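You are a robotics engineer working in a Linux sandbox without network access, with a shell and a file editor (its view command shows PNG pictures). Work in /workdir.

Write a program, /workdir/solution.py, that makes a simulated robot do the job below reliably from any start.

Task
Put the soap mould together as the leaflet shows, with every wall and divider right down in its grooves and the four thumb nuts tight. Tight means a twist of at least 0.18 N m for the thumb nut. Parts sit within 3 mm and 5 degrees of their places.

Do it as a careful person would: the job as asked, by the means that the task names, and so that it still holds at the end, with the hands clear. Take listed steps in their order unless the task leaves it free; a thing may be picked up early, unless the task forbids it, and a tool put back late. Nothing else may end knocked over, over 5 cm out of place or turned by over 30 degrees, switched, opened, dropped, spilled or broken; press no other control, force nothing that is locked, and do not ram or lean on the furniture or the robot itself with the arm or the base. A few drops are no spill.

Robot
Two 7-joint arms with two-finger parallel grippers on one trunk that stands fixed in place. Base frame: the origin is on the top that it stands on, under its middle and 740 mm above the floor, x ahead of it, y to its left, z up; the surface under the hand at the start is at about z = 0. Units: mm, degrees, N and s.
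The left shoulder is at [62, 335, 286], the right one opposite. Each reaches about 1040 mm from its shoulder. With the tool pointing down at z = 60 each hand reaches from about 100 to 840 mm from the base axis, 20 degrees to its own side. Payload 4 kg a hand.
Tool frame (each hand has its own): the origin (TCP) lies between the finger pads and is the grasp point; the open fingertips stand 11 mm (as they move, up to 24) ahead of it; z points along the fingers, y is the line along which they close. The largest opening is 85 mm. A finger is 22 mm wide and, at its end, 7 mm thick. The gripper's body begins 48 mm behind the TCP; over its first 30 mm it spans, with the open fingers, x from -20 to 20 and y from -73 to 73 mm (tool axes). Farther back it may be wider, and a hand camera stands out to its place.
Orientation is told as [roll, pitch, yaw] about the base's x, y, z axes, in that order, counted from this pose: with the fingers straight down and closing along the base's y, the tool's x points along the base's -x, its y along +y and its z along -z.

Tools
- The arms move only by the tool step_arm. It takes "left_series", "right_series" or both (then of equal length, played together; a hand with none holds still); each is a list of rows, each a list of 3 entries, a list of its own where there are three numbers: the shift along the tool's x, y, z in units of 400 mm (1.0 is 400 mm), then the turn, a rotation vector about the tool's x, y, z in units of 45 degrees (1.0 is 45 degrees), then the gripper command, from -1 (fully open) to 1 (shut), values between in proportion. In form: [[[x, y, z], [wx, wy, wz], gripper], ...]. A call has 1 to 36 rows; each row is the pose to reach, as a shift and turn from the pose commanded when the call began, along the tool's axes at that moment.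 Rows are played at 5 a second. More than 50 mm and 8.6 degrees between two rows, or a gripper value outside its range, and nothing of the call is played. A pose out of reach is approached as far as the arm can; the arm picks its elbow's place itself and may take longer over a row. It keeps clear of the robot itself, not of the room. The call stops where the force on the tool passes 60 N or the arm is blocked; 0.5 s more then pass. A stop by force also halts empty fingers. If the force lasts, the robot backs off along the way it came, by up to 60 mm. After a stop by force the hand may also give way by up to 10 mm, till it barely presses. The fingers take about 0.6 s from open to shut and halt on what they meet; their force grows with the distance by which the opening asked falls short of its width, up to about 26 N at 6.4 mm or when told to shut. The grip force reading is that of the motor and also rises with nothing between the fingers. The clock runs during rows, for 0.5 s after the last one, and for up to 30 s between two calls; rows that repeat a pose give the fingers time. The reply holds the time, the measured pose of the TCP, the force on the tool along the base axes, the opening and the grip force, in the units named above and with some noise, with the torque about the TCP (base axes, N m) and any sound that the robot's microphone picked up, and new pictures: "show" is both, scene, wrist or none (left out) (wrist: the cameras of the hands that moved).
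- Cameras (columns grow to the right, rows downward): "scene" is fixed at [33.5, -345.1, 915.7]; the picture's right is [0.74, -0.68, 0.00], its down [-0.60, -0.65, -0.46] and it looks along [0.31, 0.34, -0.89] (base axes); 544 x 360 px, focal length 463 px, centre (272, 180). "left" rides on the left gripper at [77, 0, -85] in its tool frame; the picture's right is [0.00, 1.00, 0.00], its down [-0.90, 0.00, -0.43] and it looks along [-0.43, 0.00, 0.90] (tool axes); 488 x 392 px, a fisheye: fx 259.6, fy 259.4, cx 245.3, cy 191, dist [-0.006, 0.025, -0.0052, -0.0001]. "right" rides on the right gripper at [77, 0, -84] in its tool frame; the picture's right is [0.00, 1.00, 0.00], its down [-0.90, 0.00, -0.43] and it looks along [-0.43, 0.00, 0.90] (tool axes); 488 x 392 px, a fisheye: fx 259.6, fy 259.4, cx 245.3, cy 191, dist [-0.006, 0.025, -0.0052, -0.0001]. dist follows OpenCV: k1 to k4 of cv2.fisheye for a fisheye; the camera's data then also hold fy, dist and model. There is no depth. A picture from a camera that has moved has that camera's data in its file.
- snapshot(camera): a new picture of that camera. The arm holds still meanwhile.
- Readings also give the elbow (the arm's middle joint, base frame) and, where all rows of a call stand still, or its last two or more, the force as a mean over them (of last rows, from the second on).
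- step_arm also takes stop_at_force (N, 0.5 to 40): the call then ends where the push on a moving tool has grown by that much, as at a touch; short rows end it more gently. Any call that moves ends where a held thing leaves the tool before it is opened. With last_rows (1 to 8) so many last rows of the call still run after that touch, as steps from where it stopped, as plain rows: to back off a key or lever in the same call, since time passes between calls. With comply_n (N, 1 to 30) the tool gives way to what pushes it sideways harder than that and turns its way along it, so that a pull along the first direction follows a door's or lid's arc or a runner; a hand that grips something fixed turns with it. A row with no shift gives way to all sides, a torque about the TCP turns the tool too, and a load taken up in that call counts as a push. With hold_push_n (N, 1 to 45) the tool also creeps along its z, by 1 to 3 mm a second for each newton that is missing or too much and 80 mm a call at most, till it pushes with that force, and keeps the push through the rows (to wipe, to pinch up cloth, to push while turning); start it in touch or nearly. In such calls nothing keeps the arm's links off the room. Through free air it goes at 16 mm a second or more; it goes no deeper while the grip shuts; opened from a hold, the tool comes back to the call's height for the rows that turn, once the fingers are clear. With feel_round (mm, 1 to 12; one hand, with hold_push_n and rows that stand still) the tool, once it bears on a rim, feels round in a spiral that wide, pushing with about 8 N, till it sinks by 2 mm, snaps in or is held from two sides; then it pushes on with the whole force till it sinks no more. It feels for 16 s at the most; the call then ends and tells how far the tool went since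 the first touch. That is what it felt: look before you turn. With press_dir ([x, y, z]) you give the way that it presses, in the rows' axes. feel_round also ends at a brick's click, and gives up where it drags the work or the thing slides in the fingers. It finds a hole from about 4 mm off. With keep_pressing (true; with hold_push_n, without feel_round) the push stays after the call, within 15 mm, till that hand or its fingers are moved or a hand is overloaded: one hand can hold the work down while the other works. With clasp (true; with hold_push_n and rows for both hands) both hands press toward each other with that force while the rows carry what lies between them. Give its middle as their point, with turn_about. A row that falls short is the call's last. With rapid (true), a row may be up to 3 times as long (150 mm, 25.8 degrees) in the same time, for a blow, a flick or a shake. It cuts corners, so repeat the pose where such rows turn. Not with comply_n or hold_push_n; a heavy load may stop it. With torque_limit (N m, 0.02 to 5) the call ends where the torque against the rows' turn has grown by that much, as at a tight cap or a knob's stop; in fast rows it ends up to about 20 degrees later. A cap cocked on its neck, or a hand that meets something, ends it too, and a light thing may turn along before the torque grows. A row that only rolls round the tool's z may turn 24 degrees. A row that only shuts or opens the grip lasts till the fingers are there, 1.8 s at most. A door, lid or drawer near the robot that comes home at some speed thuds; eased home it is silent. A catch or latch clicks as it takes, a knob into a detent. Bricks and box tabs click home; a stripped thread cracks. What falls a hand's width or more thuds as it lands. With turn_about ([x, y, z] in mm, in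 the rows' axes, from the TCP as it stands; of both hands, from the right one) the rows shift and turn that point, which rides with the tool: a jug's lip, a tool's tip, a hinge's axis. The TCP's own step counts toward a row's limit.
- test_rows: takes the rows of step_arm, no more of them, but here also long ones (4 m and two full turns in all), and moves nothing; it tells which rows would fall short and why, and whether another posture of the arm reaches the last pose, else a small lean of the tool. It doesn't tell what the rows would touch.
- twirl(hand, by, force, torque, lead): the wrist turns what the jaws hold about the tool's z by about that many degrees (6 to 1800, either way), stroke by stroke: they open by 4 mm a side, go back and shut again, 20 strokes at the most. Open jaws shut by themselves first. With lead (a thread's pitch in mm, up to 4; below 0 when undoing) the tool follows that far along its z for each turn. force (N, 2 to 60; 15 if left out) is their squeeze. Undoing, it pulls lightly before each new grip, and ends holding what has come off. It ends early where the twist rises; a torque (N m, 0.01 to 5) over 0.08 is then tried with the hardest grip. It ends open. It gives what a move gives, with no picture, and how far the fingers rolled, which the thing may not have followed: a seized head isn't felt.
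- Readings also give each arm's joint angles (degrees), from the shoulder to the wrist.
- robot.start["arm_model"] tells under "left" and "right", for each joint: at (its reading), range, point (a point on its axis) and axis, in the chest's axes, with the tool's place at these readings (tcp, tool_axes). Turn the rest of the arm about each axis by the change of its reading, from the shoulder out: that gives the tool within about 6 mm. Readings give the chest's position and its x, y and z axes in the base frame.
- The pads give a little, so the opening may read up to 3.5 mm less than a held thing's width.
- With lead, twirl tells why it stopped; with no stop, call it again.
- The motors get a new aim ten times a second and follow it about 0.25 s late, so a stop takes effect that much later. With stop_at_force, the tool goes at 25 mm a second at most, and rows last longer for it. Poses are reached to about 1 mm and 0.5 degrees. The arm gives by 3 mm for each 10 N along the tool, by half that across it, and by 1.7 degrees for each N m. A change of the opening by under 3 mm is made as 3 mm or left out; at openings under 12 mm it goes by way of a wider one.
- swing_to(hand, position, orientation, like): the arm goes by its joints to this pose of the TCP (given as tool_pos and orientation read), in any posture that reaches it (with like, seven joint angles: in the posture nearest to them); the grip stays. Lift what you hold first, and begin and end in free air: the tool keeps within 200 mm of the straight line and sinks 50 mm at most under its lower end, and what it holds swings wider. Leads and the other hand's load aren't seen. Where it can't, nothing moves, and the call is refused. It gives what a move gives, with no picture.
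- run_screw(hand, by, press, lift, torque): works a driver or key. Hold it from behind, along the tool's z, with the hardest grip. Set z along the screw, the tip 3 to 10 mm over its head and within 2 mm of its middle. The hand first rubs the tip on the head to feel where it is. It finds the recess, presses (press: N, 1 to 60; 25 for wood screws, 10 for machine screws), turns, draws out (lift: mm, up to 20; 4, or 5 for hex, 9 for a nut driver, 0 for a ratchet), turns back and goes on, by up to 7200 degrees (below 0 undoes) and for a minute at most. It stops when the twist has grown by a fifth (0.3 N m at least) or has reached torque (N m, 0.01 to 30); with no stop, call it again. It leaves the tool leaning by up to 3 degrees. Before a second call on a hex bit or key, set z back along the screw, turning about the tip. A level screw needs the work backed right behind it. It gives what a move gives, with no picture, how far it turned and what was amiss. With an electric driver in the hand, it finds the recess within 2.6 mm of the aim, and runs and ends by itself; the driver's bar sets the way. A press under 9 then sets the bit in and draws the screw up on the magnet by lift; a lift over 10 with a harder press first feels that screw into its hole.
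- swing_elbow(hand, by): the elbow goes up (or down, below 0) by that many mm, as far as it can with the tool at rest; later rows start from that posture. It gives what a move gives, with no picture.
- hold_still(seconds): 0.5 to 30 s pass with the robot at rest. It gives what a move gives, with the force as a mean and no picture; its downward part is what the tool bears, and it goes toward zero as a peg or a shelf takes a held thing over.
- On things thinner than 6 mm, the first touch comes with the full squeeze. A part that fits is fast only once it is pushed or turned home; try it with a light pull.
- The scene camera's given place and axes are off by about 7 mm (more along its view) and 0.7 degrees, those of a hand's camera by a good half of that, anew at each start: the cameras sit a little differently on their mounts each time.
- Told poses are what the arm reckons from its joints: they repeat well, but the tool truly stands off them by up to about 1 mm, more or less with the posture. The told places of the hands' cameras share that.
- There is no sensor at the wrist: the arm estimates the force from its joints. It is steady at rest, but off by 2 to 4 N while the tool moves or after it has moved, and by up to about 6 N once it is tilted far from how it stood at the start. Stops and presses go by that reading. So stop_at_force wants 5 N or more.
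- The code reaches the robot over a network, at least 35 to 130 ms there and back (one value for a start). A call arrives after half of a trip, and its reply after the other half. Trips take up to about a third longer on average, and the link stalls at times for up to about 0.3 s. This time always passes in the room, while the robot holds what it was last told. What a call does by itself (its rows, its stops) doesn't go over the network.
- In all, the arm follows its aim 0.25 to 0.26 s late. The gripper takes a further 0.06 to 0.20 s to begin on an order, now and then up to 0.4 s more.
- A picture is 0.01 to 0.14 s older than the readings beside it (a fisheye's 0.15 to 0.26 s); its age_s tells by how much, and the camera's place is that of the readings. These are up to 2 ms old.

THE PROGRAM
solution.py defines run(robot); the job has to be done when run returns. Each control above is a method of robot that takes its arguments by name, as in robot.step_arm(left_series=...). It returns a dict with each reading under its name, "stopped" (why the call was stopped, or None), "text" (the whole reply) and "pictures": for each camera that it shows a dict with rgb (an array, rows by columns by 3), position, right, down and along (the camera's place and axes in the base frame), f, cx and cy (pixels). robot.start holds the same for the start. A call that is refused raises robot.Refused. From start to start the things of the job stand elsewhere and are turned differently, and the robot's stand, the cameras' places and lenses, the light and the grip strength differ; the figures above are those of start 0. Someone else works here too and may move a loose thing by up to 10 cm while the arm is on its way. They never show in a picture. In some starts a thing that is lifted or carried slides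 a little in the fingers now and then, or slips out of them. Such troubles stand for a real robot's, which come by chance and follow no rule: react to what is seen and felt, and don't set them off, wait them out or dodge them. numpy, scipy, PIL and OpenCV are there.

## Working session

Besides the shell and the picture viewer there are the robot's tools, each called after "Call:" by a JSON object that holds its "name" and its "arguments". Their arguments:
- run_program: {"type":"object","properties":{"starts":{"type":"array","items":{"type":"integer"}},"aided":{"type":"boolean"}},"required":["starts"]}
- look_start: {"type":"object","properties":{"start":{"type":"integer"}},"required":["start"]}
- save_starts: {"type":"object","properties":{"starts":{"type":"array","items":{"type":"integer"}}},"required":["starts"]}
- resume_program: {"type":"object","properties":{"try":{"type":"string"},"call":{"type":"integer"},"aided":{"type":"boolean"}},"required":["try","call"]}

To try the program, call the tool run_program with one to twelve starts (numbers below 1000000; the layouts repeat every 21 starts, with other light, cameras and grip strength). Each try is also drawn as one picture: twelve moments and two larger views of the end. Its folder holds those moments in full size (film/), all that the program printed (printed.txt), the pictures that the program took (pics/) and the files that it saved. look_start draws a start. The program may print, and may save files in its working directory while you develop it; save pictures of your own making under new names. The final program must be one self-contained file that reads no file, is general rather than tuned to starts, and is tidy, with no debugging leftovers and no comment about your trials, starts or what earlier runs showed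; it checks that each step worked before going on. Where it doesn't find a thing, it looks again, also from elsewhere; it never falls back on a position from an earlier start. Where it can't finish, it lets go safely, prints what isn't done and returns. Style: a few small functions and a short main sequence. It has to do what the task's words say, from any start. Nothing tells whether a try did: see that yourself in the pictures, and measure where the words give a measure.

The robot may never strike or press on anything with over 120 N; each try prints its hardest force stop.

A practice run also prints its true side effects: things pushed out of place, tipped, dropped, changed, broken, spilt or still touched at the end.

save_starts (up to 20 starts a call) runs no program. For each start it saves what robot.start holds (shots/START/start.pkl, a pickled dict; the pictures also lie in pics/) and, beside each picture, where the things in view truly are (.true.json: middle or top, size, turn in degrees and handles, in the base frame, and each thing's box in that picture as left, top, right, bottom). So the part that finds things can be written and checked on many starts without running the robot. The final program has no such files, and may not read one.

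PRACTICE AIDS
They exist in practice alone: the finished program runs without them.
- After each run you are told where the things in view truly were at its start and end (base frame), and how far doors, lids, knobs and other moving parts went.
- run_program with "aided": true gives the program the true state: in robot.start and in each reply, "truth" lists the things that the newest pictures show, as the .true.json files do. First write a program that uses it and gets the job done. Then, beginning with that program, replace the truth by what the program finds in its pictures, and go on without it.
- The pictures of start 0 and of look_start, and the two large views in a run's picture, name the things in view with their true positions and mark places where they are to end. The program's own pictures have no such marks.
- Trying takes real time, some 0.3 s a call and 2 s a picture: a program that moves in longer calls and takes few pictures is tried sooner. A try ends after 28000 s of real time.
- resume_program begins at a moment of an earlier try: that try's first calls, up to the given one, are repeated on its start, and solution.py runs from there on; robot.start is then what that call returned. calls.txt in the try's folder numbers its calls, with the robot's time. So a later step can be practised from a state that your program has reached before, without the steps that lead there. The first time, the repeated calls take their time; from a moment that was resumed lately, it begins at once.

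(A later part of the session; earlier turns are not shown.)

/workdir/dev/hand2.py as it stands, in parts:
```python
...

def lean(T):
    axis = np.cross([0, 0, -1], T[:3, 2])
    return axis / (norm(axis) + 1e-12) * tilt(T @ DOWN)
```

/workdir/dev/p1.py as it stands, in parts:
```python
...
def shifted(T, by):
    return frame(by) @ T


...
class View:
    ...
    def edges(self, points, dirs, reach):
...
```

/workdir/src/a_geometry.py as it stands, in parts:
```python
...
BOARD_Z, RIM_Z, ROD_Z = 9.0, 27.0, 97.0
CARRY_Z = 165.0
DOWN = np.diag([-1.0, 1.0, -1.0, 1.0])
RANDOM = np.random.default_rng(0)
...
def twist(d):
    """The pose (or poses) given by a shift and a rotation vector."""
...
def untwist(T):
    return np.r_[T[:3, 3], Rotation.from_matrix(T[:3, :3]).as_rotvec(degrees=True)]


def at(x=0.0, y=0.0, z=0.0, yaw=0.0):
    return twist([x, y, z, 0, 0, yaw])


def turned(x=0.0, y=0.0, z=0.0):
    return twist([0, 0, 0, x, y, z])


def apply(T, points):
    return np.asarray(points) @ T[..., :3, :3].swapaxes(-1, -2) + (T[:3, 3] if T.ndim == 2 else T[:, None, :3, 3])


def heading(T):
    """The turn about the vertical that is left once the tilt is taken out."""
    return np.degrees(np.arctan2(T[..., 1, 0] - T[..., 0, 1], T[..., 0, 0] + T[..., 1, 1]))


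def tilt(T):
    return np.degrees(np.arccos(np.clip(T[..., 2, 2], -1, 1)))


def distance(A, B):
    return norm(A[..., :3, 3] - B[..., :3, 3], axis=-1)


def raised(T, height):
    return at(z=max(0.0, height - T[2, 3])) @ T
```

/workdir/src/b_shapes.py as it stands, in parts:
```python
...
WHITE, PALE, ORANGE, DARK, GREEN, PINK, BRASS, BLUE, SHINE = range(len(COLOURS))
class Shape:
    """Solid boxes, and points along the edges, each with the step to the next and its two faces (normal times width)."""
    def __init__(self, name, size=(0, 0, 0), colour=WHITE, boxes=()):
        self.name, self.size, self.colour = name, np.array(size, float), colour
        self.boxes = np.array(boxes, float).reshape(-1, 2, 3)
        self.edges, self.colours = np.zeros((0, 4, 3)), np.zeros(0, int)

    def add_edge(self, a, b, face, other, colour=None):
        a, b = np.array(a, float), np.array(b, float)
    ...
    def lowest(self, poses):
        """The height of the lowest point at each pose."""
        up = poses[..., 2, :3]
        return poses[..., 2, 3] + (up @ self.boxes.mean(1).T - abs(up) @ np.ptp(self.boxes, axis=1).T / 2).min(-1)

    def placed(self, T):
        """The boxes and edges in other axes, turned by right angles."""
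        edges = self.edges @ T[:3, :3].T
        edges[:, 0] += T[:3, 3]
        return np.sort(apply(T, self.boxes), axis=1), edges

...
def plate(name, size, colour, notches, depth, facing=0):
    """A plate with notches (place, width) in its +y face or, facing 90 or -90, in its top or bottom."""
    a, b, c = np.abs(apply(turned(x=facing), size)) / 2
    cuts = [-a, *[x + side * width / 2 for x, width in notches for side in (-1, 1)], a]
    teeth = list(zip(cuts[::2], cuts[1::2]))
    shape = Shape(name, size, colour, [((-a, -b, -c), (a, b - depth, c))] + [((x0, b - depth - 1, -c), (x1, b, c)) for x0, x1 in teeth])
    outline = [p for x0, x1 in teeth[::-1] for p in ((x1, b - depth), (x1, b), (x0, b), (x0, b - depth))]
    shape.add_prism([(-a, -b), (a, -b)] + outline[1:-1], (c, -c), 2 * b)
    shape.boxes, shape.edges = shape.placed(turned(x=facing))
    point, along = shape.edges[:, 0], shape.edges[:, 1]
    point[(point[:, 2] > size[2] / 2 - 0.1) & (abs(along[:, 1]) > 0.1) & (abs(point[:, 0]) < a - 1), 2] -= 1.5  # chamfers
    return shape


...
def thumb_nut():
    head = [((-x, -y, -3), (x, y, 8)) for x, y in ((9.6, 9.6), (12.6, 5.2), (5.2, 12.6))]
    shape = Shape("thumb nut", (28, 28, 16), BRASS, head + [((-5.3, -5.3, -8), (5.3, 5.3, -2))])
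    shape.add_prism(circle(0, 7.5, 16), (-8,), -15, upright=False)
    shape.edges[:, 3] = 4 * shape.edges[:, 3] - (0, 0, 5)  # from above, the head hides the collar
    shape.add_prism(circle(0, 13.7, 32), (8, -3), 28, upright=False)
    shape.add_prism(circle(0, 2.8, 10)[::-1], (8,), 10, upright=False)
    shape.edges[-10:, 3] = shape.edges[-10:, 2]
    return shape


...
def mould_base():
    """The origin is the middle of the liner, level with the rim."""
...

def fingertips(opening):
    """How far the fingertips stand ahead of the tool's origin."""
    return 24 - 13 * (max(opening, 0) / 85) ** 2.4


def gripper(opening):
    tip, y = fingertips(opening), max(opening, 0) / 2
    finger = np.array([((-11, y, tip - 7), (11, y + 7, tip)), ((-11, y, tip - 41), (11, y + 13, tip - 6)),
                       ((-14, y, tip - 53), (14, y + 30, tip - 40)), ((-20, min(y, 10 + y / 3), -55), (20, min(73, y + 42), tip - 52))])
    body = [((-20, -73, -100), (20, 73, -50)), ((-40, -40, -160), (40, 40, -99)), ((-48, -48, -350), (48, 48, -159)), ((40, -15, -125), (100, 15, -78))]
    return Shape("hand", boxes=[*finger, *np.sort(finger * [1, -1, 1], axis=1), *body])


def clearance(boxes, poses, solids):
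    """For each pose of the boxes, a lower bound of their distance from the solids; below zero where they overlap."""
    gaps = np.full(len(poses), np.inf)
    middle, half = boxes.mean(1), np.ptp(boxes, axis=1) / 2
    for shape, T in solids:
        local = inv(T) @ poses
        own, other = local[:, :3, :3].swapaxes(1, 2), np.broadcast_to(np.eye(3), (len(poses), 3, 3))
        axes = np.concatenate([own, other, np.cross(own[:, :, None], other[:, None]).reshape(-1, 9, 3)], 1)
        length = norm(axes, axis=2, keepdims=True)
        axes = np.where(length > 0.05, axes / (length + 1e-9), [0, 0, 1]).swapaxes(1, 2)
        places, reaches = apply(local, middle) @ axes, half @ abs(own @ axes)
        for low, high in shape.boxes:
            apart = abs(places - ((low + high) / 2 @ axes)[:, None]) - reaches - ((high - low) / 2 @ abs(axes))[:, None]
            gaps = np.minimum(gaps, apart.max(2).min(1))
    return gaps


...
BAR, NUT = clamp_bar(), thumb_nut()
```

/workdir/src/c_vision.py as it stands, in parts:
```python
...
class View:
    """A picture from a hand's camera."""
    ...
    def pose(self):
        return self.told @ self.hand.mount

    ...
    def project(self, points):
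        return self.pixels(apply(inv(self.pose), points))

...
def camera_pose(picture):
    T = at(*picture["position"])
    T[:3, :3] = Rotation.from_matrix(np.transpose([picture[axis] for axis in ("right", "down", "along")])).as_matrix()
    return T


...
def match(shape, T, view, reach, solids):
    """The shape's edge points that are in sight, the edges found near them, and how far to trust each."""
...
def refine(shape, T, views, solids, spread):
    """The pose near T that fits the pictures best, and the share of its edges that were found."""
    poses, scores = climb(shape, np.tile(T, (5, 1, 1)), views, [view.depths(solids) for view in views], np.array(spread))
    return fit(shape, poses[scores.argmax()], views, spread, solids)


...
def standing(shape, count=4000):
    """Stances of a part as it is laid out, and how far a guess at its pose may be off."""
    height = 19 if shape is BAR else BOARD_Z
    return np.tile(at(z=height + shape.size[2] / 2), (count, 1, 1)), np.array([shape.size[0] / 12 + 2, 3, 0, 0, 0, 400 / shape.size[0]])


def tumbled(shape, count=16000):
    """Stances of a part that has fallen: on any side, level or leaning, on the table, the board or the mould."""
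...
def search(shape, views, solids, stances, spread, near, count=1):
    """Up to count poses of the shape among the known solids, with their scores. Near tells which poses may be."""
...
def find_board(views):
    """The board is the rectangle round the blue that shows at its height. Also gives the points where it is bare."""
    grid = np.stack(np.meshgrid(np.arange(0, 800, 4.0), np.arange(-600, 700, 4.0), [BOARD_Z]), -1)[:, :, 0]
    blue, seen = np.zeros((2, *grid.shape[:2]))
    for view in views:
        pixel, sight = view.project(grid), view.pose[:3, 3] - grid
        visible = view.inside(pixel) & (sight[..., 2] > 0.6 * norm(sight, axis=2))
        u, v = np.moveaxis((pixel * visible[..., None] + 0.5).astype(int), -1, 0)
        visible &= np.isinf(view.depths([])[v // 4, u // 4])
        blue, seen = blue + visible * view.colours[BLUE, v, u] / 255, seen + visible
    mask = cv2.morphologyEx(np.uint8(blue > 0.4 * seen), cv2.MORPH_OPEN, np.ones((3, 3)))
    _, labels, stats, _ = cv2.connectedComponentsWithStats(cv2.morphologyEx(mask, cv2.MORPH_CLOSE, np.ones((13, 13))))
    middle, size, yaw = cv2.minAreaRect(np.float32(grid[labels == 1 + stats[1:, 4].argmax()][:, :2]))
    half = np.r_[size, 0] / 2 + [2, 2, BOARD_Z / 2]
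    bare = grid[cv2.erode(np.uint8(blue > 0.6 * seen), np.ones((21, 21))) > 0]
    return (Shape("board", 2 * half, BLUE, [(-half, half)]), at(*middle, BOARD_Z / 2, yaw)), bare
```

```bash
cd /workdir; python3 - <<'E'
p='src/a_geometry.py'; s=open(p).read()
s=s.replace("CARRY_Z = 165.0","CARRY_Z, HOVER, WRIST = 175.0, 60.0, 309.5")
s=s.replace('''def raised(T, height):
    return at(z=max(0.0, height - T[2, 3])) @ T
''','''def lean(T):
    """The rotation vector that tilts a tool from straight down to its pose."""
    axis = np.cross([0, 0, -1], T[:3, 2])
    return axis / (norm(axis) + 1e-12) * tilt(T @ DOWN)


def raised(T, height):
    T = T.copy()
    T[..., 2, 3] = np.maximum(T[..., 2, 3], height)
    return T


def combined(first, second):
    """Every pose of the first kind followed by every pose of the second, as a table."""
    return np.asarray(first)[:, None] @ np.asarray(second)
''')
open(p,'w').write(s)

p='src/b_shapes.py'; s=open(p).read()
s=s.replace("13.7, 32","13.5, 32")
s=s.replace('''        self.edges, self.colours = np.zeros((0, 4, 3)), np.zeros(0, int)
''','''        self.edges, self.colours = np.zeros((0, 4, 3)), np.zeros(0, int)
        self.twins = np.array([at(yaw=0), at(yaw=180)])  # turns that leave it the same
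''')
s=s.replace('''    shape.boxes, shape.edges = shape.placed(turned(x=facing))
''','''    shape.boxes, shape.edges = shape.placed(turned(x=facing))
    shape.twins = shape.twins[:2 if facing else 1]
''')
s=s.replace('''    shape.edges[-10:, 3] = shape.edges[-10:, 2]
''','''    shape.edges[-10:, 3] = shape.edges[-10:, 2]
    shape.twins = np.array([at(yaw=yaw) for yaw in range(0, 360, 15)])
''')
s=s.replace('''def fingertips(''','''def stand(shape):
    """What a divider or a bar rests in at first, in that part's axes."""
    x, z = shape.size[0] / 4 + 3, -shape.size[2] / 2
    return Shape("stand", boxes=[((-x, -27, z - 10), (x, 27, z - 1))] if shape is BAR else [((-x, y, z), (x, y + 8, z + 12)) for y in (-11, 3)])


def fingertips(''')
s=s.replace('''    for shape, T in solids:
        local = inv(T) @ poses
''','''    for shape, T in solids if len(poses) else ():
        local = inv(T) @ poses
''')
s+='''

class Thing:
    """A shape and where it is. A fallen thing may lie any way up."""

    def __init__(self, shape, pose, fallen=False):
        self.shape, self.pose, self.fallen, self.lost = shape, pose, fallen, False

    def __iter__(self):
        return iter((self.shape, self.pose))
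'''
open(p,'w').write(s)

p='src/c_vision.py'; s=open(p).read()
s=s.replace('''"""The board is the rectangle round the blue that shows at its height. Also gives the points where it is bare."""''','''"""The board is the rectangle round the blue that shows at its height."""''')
s=s.replace('''    bare = grid[cv2.erode(np.uint8(blue > 0.6 * seen), np.ones((21, 21))) > 0]
    return (Shape("board", 2 * half, BLUE, [(-half, half)]), at(*middle, BOARD_Z / 2, yaw)), bare
''','''    return Thing(Shape("board", 2 * half, BLUE, [(-half, half)]), at(*middle, BOARD_Z / 2, yaw))


def board_tint(views):
    tints = np.concatenate([view.tints()[:200:4, ::4].reshape(-1, 3) for view in views])
    return np.median(tints[(tints[:, 0] < -0.04) & (tints[:, 2] > 3.7)], 0)


def grooves_seen(shape, T, views, solids):
    """The share of a wall's grooves whose edges show where this pose has them."""
    hits = []
    for view in views:
        points, found, across, _, strength = match(shape, T, view, 2, solids)
        groove = (points[:, 1] < shape.size[1] / 2 - 0.1) & (points[:, 1] > 1) & (abs(points[:, 0]) < shape.size[0] / 2 - 1) & (points[:, 2] > 20)
        hits += list((strength * (abs(((view.project(apply(T, points)) - found) * across).sum(1)) < 1.2))[groove])
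    return sum(hits) / (len(hits) + 1)
''')
open(p,'w').write(s)
E
cat > src/d_hand.py <<'E'
# ---------------------------------------------------------------- moving a hand

class Mishap(Exception):
    """A step did not work, and is to be tried again."""


class Hand:
    """An arm with its gripper and camera. While it holds a part, grip is the tool's pose in that part's axes."""

    def __init__(self, robot, side):
        self.robot, self.side, self.sense = robot, side, 1 if side == "left" else -1
        self.shoulder = np.add(robot.start["chest position"], robot.start["arm_model"][side]["point"][1])
        self.rest = at(380, 75 + 405 * self.sense, 280, 180) @ DOWN
        self.width, self.part, self.grip, self.mount, self.board_tint = 85.0, None, None, np.eye(4), None
        self.read(robot.start)
        self.camera = inv(self.pose) @ camera_pose(robot.start["pictures"][side])

    def read(self, reply):
        """Takes in a reply, and tells why the call was stopped, if it was."""
        self.pose = at(*reply[self.side + "_tool_pos"])
        self.pose[:3, :3] = Rotation.from_euler("xyz", reply[self.side + "_orientation"], degrees=True).as_matrix() @ DOWN[:3, :3]
        self.opening, self.aim, self.reply = reply[self.side + "_width"], self.pose, reply
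        if part := self.part:
            part.pose = self.pose @ inv(self.grip)
            if self.opening < 1.5:
                self.part, part.lost = None, True
                raise Mishap(f"a {part.shape.name} slipped out of the fingers")
        return reply["stopped"]

    def rows(self, poses):
        rows, last = [], np.zeros(3)
        for T in poses:
            shift, turn = np.split(untwist(inv(self.aim) @ T), 2)
            last = min(turn, turn - 360 * turn / (norm(turn) + 1e-9), key=lambda t: norm(t - last))
            rows.append([(shift / 400).tolist(), (last / 45).tolist(), 1 - 2 * self.width / 85])
        return {self.side + "_series": rows}

    def play(self, poses, **options):
        """Runs through the poses, and tells whether it got to the last one."""
        for i in range(0, len(poses), 36):
            stopped = self.read(self.robot.step_arm(**self.rows(poses[i:i + 36]), **options))
            lag = untwist(inv(self.pose) @ poses[i:i + 36][-1])
            if stopped or norm(lag) > 4:
                return False
            self.aim = self.pose @ twist(0.7 * lag)
        return True

    def wrist(self, T):
        return T[..., :3, 3] - WRIST * T[..., :3, 2] - self.shoulder

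    def facing(self, T):
        """The tool's heading with the wrist in the middle of its range, where the camera faces outward."""
        return np.degrees(np.arctan2(self.wrist(T)[..., 1], self.wrist(T)[..., 0])) + 185 - 10 * self.sense

    def roll(self, T):
        return (self.facing(T) - heading(T @ DOWN) + 180) % 360 - 180

    def strain(self, poses):
        """How awkward each pose is to come down to: 0 at ease, infinite out of reach."""
        stretch = abs(norm([self.wrist(poses), self.wrist(raised(poses, CARRY_Z))], axis=-1) - 483).max(0)
        roll, slant = abs(self.roll(poses)), tilt(poses @ DOWN)
        crossing = 115 - self.sense * (self.wrist(poses)[..., 1] + self.shoulder[1] - 115 + 115 * self.sense) - 115
        cost = np.maximum(stretch - 195, 0) / 8 + np.maximum(roll - 110, 0) / 12 + np.maximum(crossing - 20, 0) / 20 + slant / 15
        return np.where((stretch < 227) & (roll < 155) & (slant < 75), cost, np.inf)

    def path(self, goals, step=45.0):
        """Short steps from the present aim through the goals, which keep the wrist within its range."""
        courses = [np.r_[T[:3, 3], lean(T), self.facing(T) - self.roll(T)] for T in (self.aim, *goals)]
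        poses = []
        for a, b in zip(courses, courses[1:]):
            count = int(np.ceil(max(norm((b - a)[:3]) / step, (norm((b - a)[3:6]) + abs(b - a)[6]) / 8.2) - 1e-6))
            poses += [twist(c[:6]) @ turned(z=c[6]) @ DOWN for c in np.linspace(a, b, count + 1)[1:]]
        return poses or [goals[-1]]

    def route(self, goal):
        """The way to the goal: over the top of everything, unless the goal is close by."""
        if norm(untwist(inv(self.aim) @ goal)[[0, 1, 3, 4, 5]]) < 12:
            return [goal]
        return [raised(self.aim, CARRY_Z), raised(goal, CARRY_Z), goal]

    def can_reach(self, goal, *further):
        poses = self.path([*self.route(goal), *further])
        rows = self.rows(poses)[self.side + "_series"][::-(len(poses) // 36 + 1)][::-1]
        return "every row is in reach" in self.robot.test_rows(**{self.side + "_series": rows})["text"]

    def move(self, *goals):
        if not self.play(self.path(goals)):
            raise Mishap(f"the {self.side} hand did not get where it should: {self.reply['stopped']}")

    def travel(self, goal):
        self.move(*self.route(goal))

    def creep(self, goal, step, force):
        """Moves slowly until the goal or a touch, and tells how far short of the goal it is."""
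        self.play(self.path([goal], step), stop_at_force=force)
        return distance(self.pose, goal)

    def open(self, width):
        self.width = min(width, 85.0)
        self.play([self.aim])

    def let_go(self, room):
        self.part = None
        self.open(self.opening + room)

    def look(self):
        self.play([self.aim], show="wrist")
        return View(self.reply["pictures"][self.side], self)

    def inspect(self, pose):
        """Two pictures of what the tool would hold at this pose. The hand ends a little way back from there."""
        self.travel(pose @ at(z=-HOVER - 30) @ at(y=45 * np.sign(-pose[:3, 1] @ self.wrist(pose)) * np.sign(norm(self.wrist(pose)) - 483)))
        aside = self.look()
        self.move(pose @ at(z=-HOVER))
        return [aside, self.look()]

    def park(self):
        if distance(self.pose, self.rest) > 10:
            self.width = self.width if self.part else 85.0 if self.pose[2, 3] > 150 else self.width
            self.travel(self.rest)
E
```

```text
(no output)
```

```bash
cd /workdir; python3 - <<'E'
p='src/d_hand.py'; s=open(p).read()
s=s.replace("at(380, 75 + 405 * self.sense, 280, 180)","at(380, 460 * self.sense, 280, 180)")
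s=s.replace('''        crossing = 115 - self.sense * (self.wrist(poses)[..., 1] + self.shoulder[1] - 115 + 115 * self.sense) - 115
''','').replace(" + np.maximum(crossing - 20, 0) / 20","")
s=s[:s.index("    def inspect(")]+'''    def park(self):
        if distance(self.pose, self.rest) > 10:
            self.travel(self.rest)
'''
open(p,'w').write(s)
E
cat > src/e_bench.py <<'E'
# ---------------------------------------------------------------- knowing what is where

class Bench:
    """The two hands, and what has been seen of the board, the mould and the loose parts."""

    def __init__(self, robot):
        self.hands = Hand(robot, "left"), Hand(robot, "right")
        self.board, self.mould, self.stands, self.parts = None, Thing(mould_base(), None), [], []
        self.setbacks = 0

    def other(self, hand):
        return self.hands[hand is self.hands[0]]

    def solids(self, but=None):
        return [thing for thing in (self.board, self.mould, *self.stands, *self.parts) if thing is not but and not thing.lost]

    def covers(self, poses):
        """Which poses lie on the board, or on the table beside it or in front of it."""
        return (abs(apply(inv(at(x=-75) @ self.board.pose), poses[:, :3, 3])) < self.board.shape.size / 2 + 70)[:, :2].all(1)


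def look_from(bench, hand, poses):
    bench.other(hand).park()
    hand.width = hand.width if hand.part else 85.0
    views = []
    for pose in poses:
        hand.play(hand.path(hand.route(pose)))
        views.append(hand.look())
    return views


def survey(bench):
    """Pictures of the whole bench from above, from other places after a setback."""
    views = []
    for hand, rows in zip(bench.hands, (range(120, 481, 90), range(30, -331, -90))):
        shift = RANDOM.uniform(-1, 1, 4) * [20, 40, 30, 25] * bool(bench.setbacks)
        stops = [at(*shift + [325 + 75 * (-1) ** i * hand.sense, y, 280, 180]) @ DOWN for i, y in enumerate(rows)]
        views += look_from(bench, hand, stops)
        if hand.board_tint is None:
            hand.board_tint = board_tint(views[-len(stops):])
    return views


def look_around(bench, thing):
    """Pictures of the place where the thing was last seen, from several sides."""
    x, y = thing.pose[:2, 3]
    hand = min(bench.hands, key=lambda hand: (hand.part is None, (y - 100) * -hand.sense))
    stops = [at(max(x + dx, 250), y + dy, 240, 180) @ DOWN for dx, dy in ((-110, -90), (10, -70), (10, 70), (-110, 90))]
    return look_from(bench, hand, stops[::hand.sense])


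def find_mould(bench, views):
    """Searches the pictures for the mould, which looks much the same turned end for end."""
    mould, spread = bench.mould, np.array([10, 10, 0, 0, 0, 4])
    found = search(mould.shape, views, [], np.tile(at(z=RIM_Z), (3000, 1, 1)), spread, bench.covers)
    if not found or found[0][1] < 0:
        raise Mishap("the mould is not in sight")
    before = np.eye(4) if mould.pose is None else mould.pose
    mould.pose = min(found[0][0] @ mould.shape.twins, key=lambda T: abs(heading(inv(before) @ T)))


def calibrate(bench, hand):
    """Finds how the camera sits on its mount, from pictures of the base with the wrist turned several ways."""
    mould, stops = bench.mould, []
    for roll, y, z in ((-60, 20, 190), (0, 90, 150), (60, 0, 150), (120, 40, 190)):
        above = at(mould.pose[0, 3], mould.pose[1, 3] + y * hand.sense, z)
        stops.append(above @ turned(z=hand.facing(above @ DOWN) - roll * hand.sense) @ DOWN)
    views = look_from(bench, hand, stops)
    hand.mount = np.eye(4)
    pose = fit(mould.shape, mould.pose, views, (20, 20, 0, 0, 0, 10), reaches=(12, 8, 5, 3, 2, 1.5), calibrate=True)[0]
    if min(fit(mould.shape, pose, [view], np.zeros(6), reaches=[1.5])[1] for view in views) < 0.75:
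        hand.mount = np.eye(4)
        raise Mishap("the pictures of the base do not agree")
    mould.pose = pose


def follow_mould(bench, views, solids):
    """Measures the mould's place anew. If it has been moved, looks for it, and the step begins again."""
    mould = bench.mould
    pose, quality = fit(mould.shape, mould.pose, views, (3, 3, 0, 0, 0, 1), solids, (6, 4, 3, 2, 1.5))
    if quality < 0.6:
        pose, quality = refine(mould.shape, mould.pose, views, solids, (8, 8, 0, 0, 0, 3))
    if quality < 0.5:
        find_mould(bench, survey(bench) if bench.setbacks % 2 else look_around(bench, mould))
        raise Mishap("the mould was not where it had been")
    mould.pose = pose


def right_way_up(shape, T, before):
    """Walls and bars look the same upside down. One that lies on its side is taken not to have swung end for end."""
    if shape not in (LONG_WALL, END_WALL, BAR):
        return T
    return max(T, T @ turned(y=180), key=lambda P: P[2, 2] + 0.7 * P[:3, 0] @ before[:3, 0])


def find_parts(bench, shape, views, count):
    """Up to count parts of this shape that are not known yet: as they were laid out or, failing that, fallen."""
    found = []
    for fallen in (False, True)[shape is NUT:]:
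        if len(found) < count:
            stances = tumbled(shape) if fallen else standing(shape)
            poses = search(shape, views, bench.solids() + found, *stances, bench.covers, count - len(found))
            found += [Thing(shape, T, fallen) for T, score in poses if score > 0.1]
    return found


def take_stock(bench):
    """Finds the board, the base and the parts, and calibrates both cameras."""
    views = survey(bench)
    bench.board = find_board(views)
    find_mould(bench, views)
    for hand in bench.hands[::-1]:
        calibrate(bench, hand)
    for _, shape, slots in STEPS:
        bench.parts += find_parts(bench, shape, views, len(slots))
    bench.stands = [Thing(stand(p.shape), p.pose) for p in bench.parts if p.shape in (LONG_DIVIDER, SHORT_DIVIDER, BAR) and not p.fallen]


def seek(bench, shape):
    """A part of this shape. One that is lost is looked for where it was last seen, and then everywhere."""
    lost = [part for part in bench.parts if part.lost]
    known = [part for part in bench.parts if part.shape is shape and not part.lost]
    if known and not lost:
        return known[0]
    bench.parts = [part for part in bench.parts if not part.lost]
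    found = find_parts(bench, shape, look_around(bench, lost[0]), 1) if lost else []
    found = found or find_parts(bench, shape, survey(bench), 1)
    if not found:
        raise Mishap(f"a {shape.name} is not in sight")
    if lost:
        found[0].pose = right_way_up(shape, found[0].pose, lost[0].pose)
    bench.parts.insert(0, found[0])
    return found[0]


def settle(shape, T, views, solids):
    """Lays a part that is nearly level quite level, on what is under it, if the pictures bear that out."""
    up = np.eye(3)[abs(T[2, :3]).argmax()] * np.sign(T[2, :3])
    level = T @ twist(np.r_[0, 0, 0, np.degrees(np.cross(up, T[2, :3]))])
    level = level @ twist(np.r_[0, 0, 0, np.degrees(np.cross(up, level[2, :3]))])
    floor = min((0, BOARD_Z, RIM_Z), key=lambda z: abs(z - shape.lowest(level)))
    free = 1 - abs(up)
    level, quality = fit(shape, at(z=floor - shape.lowest(level)) @ level, views, np.r_[3 * free, 2 - 2 * free], solids, (6, 4, 3, 2, 1.5))
    return level if quality > fit(shape, T, views, np.zeros(6), solids, [1.5])[1] - 0.06 else T


def relocate(bench, part, views, solids):
    """Measures a loose part's pose from close by, also if it has been shifted."""
    shape, before = part
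    stances, spread = tumbled(shape) if part.fallen else standing(shape)
    stances[::2] = at(*-before[:2, 3]) @ before
    found = search(shape, views, solids, stances, spread, lambda poses: distance(poses, before) < 130, seeds=before @ shape.twins)
    if not found or found[0][1] < 0.1:
        part.lost = True
        raise Mishap(f"the {shape.name} is not where it was")
    pose = right_way_up(shape, found[0][0], before)
    if shape in (LONG_WALL, END_WALL) and not part.fallen:
        options = [fit(shape, T, views, np.minimum(spread, 3), solids)[0] for T in (pose, pose @ turned(z=180))]
        pose = max(options, key=lambda T: grooves_seen(shape, T, views, solids))
    pose = fit(shape, pose, views, np.minimum(spread, 3), solids, (4, 3, 2, 1.5))[0]
    part.pose = settle(shape, pose, views, solids) if part.fallen else pose


E
cat > src/f_plan.py <<'E'
# ---------------------------------------------------------------- choosing grips and places

def grips(shape):
    """Ways to hold the shape: the tool's poses in its axes, the widths between the fingers, and how poor each way is."""
    ways = []
    if shape is NUT:
        for pitch, bite in product(range(-180, 180, 15), (8, 5, 2.5)):
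            ways.append((at(z=2.5) @ turned(y=pitch) @ DOWN @ at(z=bite - fingertips(27)), 27, abs(pitch) / 6 + (8 - bite) / 2))
    for side in () if shape is NUT else (0, 90, -90, 180):
        width, height = shape.size[1:] if side % 180 == 0 else shape.size[:0:-1]
        deepest = min(19 if shape is SHORT_DIVIDER and side == 0 else 32, height - 0.8)
        for flip, shift, pitch, share in product((0, 180)[:3 - len(shape.twins)], range(-68, 69, 17), (0, 8, -8, 16, -16, 28, -28), (1, 0.7)):
            pose = turned(x=side) @ turned(z=flip) @ at(x=shift, z=height / 2 - share * deepest) @ turned(y=pitch) @ DOWN @ at(z=-fingertips(width))
            flaw = abs(abs(shift) - 51 * bool(side)) / 6 + abs(pitch) / 5 + 10 * (1 - share) + abs(side) / 3
            ways += [(pose, width, flaw)] * bool(abs(shift) < shape.size[0] / 2 - 12)
    return tuple(map(np.array, zip(*ways)))


def crowding(poses, widths, solids, costs):
    """Adds to the costs for an open hand that comes near the solids; they become infinite where it would touch."""
    costs, widths = np.array(costs), np.broadcast_to(widths, poses.shape[:-2])
    for width in np.unique(widths):
        i = (widths == width) & np.isfinite(costs)
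        there = np.minimum(clearance(gripper(width).boxes, poses[i], solids), gripper(width).lowest(poses[i]))
        costs[i] += np.where(there > 0.5, np.maximum(6 - clearance(gripper(width + ROOM).boxes, poses[i] @ at(z=-6), solids), 0) ** 2 / 6, np.inf)
    return costs


def effort(hand, poses):
    """The cost of getting to each pose, and of being there."""
    return hand.strain(poses) + distance(poses, hand.pose) / 150 + abs(hand.roll(poses) - hand.roll(hand.pose)) / 90


def placing(bench, hand, shape, slots, holds, widths):
    """For each slot (in each of its turns) and each grip, the cost of putting the part there."""
    seats = combined(slots, shape.twins).reshape(-1, 4, 4)
    poses = combined(bench.mould.pose @ at(z=LET_GO.get(shape, 0)) @ seats, holds)
    costs = np.where(tilt(poses @ DOWN) < 31, hand.strain(poses) + abs(hand.roll(poses)) / 100, np.inf)
    return seats, crowding(poses, widths, bench.solids(hand.part), costs)


def rated_grips(bench, hand, part, slots):
    """The grips, with a high cost for those in which this hand cannot put the part in place."""
    holds, widths, flaws = grips(part.shape)
    solids, bench.parts = bench.parts, [p for p in bench.parts if p is not part]
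    costs = placing(bench, hand, part.shape, slots, holds, widths)[1].min(0)
    bench.parts = solids
    return holds, widths, flaws + np.minimum(costs, 30)


def cheapest(bench, costs, count=12):
    """Where the lowest costs are in the table. After setbacks chance has a say, so that other ways get tried."""
    costs = np.array(costs) + RANDOM.random(np.shape(costs)) * max(bench.setbacks - 1, 0)
    order = np.argsort(costs, axis=None)[:count]
    return list(zip(*np.unravel_index(order[np.isfinite(costs.flat[order])], costs.shape)))


def choose_pick(bench, part, slots):
    """The hand, the grip and the width for picking the part up."""
    options, costs = [], []
    for hand in bench.hands:
        holds, widths, flaws = rated_grips(bench, hand, part, slots)
        poses = combined(part.pose @ part.shape.twins, holds)
        costs.append(crowding(poses, widths, bench.solids(part), np.where(tilt(poses @ DOWN) < 55, flaws + effort(hand, poses), np.inf)))
    for h, twin, i in cheapest(bench, costs):
        hand, pose = bench.hands[h], part.pose @ part.shape.twins[twin]
        bench.other(hand).park()
        if hand.can_reach(pose @ holds[i] @ at(z=-HOVER), pose @ holds[i]):
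            part.pose = pose
            return hand, holds[i], widths[i]
    bench.parts.append(bench.parts.pop(bench.parts.index(part)))
    raise Mishap(f"no hand can get at the {part.shape.name}")


def choose_seat(bench, hand, slots):
    """The pose in the mould that the held part is to take, if the hand can put it into any of the slots."""
    shape = hand.part.shape
    seats, costs = placing(bench, hand, shape, slots, [hand.grip], hand.opening)
    poses = bench.mould.pose @ seats @ hand.grip
    for i, in cheapest(bench, costs[:, 0] + effort(hand, poses)):
        if hand.can_reach(poses[i]):
            return seats[i]
    return None


def choose_spot(bench, hand, stances, flaws):
    """A tool pose that sets the held part down in one of the stances, on a free part of the board."""
    shape, (x, y, _) = hand.part.shape, bench.board.shape.size / 2 - 30
    spots = bench.board.pose @ twist(RANDOM.uniform(-1, 1, (1500, 6)) * [x, y, 0, 0, 0, 180])
    spots[:, 2, 3] = BOARD_Z
    others = [thing for thing in bench.solids(hand.part) if thing is not bench.board]
    spots = spots[clearance(shape.boxes[:1] * 1.2 + [[-25], [25]], spots, others) > 0][:400]
    poses = combined(spots, [at(z=1 - shape.lowest(T)) @ T @ hand.grip for T in stances])
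    costs = crowding(poses, hand.opening, bench.solids(hand.part), flaws + effort(hand, poses) + np.min([h.strain(at(z=20) @ spots @ DOWN) for h in bench.hands], 0).clip(0, 5)[:, None])
    for i in cheapest(bench, costs, 20):
        if hand.can_reach(poses[i]):
            return poses[i]
    raise Mishap(f"there is no place to set the {shape.name} down")


def choose_meeting(bench, giver, slots):
    """The giver's pose, and the taker's grip and width, for passing the part over with the hands in a V."""
    taker, part = bench.other(giver), giver.part
    holds, widths, costs = rated_grips(bench, taker, part, slots)
    holds, widths, costs = combined(part.shape.twins, holds).reshape(-1, 4, 4), *np.tile([widths, costs], len(part.shape.twins))
    apart = (holds @ at(z=-WRIST))[:, :3, 3] - (giver.grip @ at(z=-WRIST))[:3, 3]
    costs = np.where((norm(apart, axis=1) > 280) & (norm(apart, axis=1) < 520), costs, np.inf)
    costs = crowding(holds, widths, [(Shape("giver", boxes=gripper(giver.opening + ROOM).boxes + [[-3], [3]]), giver.grip)], costs + 0) if False else crowding(at(z=500) @ holds, widths, [(gripper(giver.opening + 2 * ROOM), at(z=500) @ giver.grip)], costs)
    chosen = [i for i, in cheapest(bench, costs, 15)]
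    places = [at(x, 0, 230, yaw) @ turned(x=roll) for x, yaw, roll in product((380, 450), range(-40, 41, 20), (-15, 0, 15))]
    frames = np.tile(np.eye(4), (len(chosen), 1, 1))
    for frame, i in zip(frames, chosen):
        turn = Rotation.align_vectors([apart[i] * taker.sense, -holds[i, :3, 2] - giver.grip[:3, 2]], [(0, 1, 0), (0, 0, 1)])[0]
        frame[:3] = np.c_[turn.as_matrix(), (holds[i, :3, 3] + giver.grip[:3, 3]) / 2]
    poses = combined(places, inv(frames))
    for p, c in cheapest(bench, costs[chosen] + giver.strain(poses @ giver.grip) + taker.strain(poses @ holds[chosen])):
        if giver.can_reach(poses[p, c] @ giver.grip):
            return poses[p, c] @ giver.grip, holds[chosen[c]], widths[chosen[c]]
    raise Mishap(f"the {part.shape.name} cannot be passed to the other hand")


E
```

```text
(no output)
```

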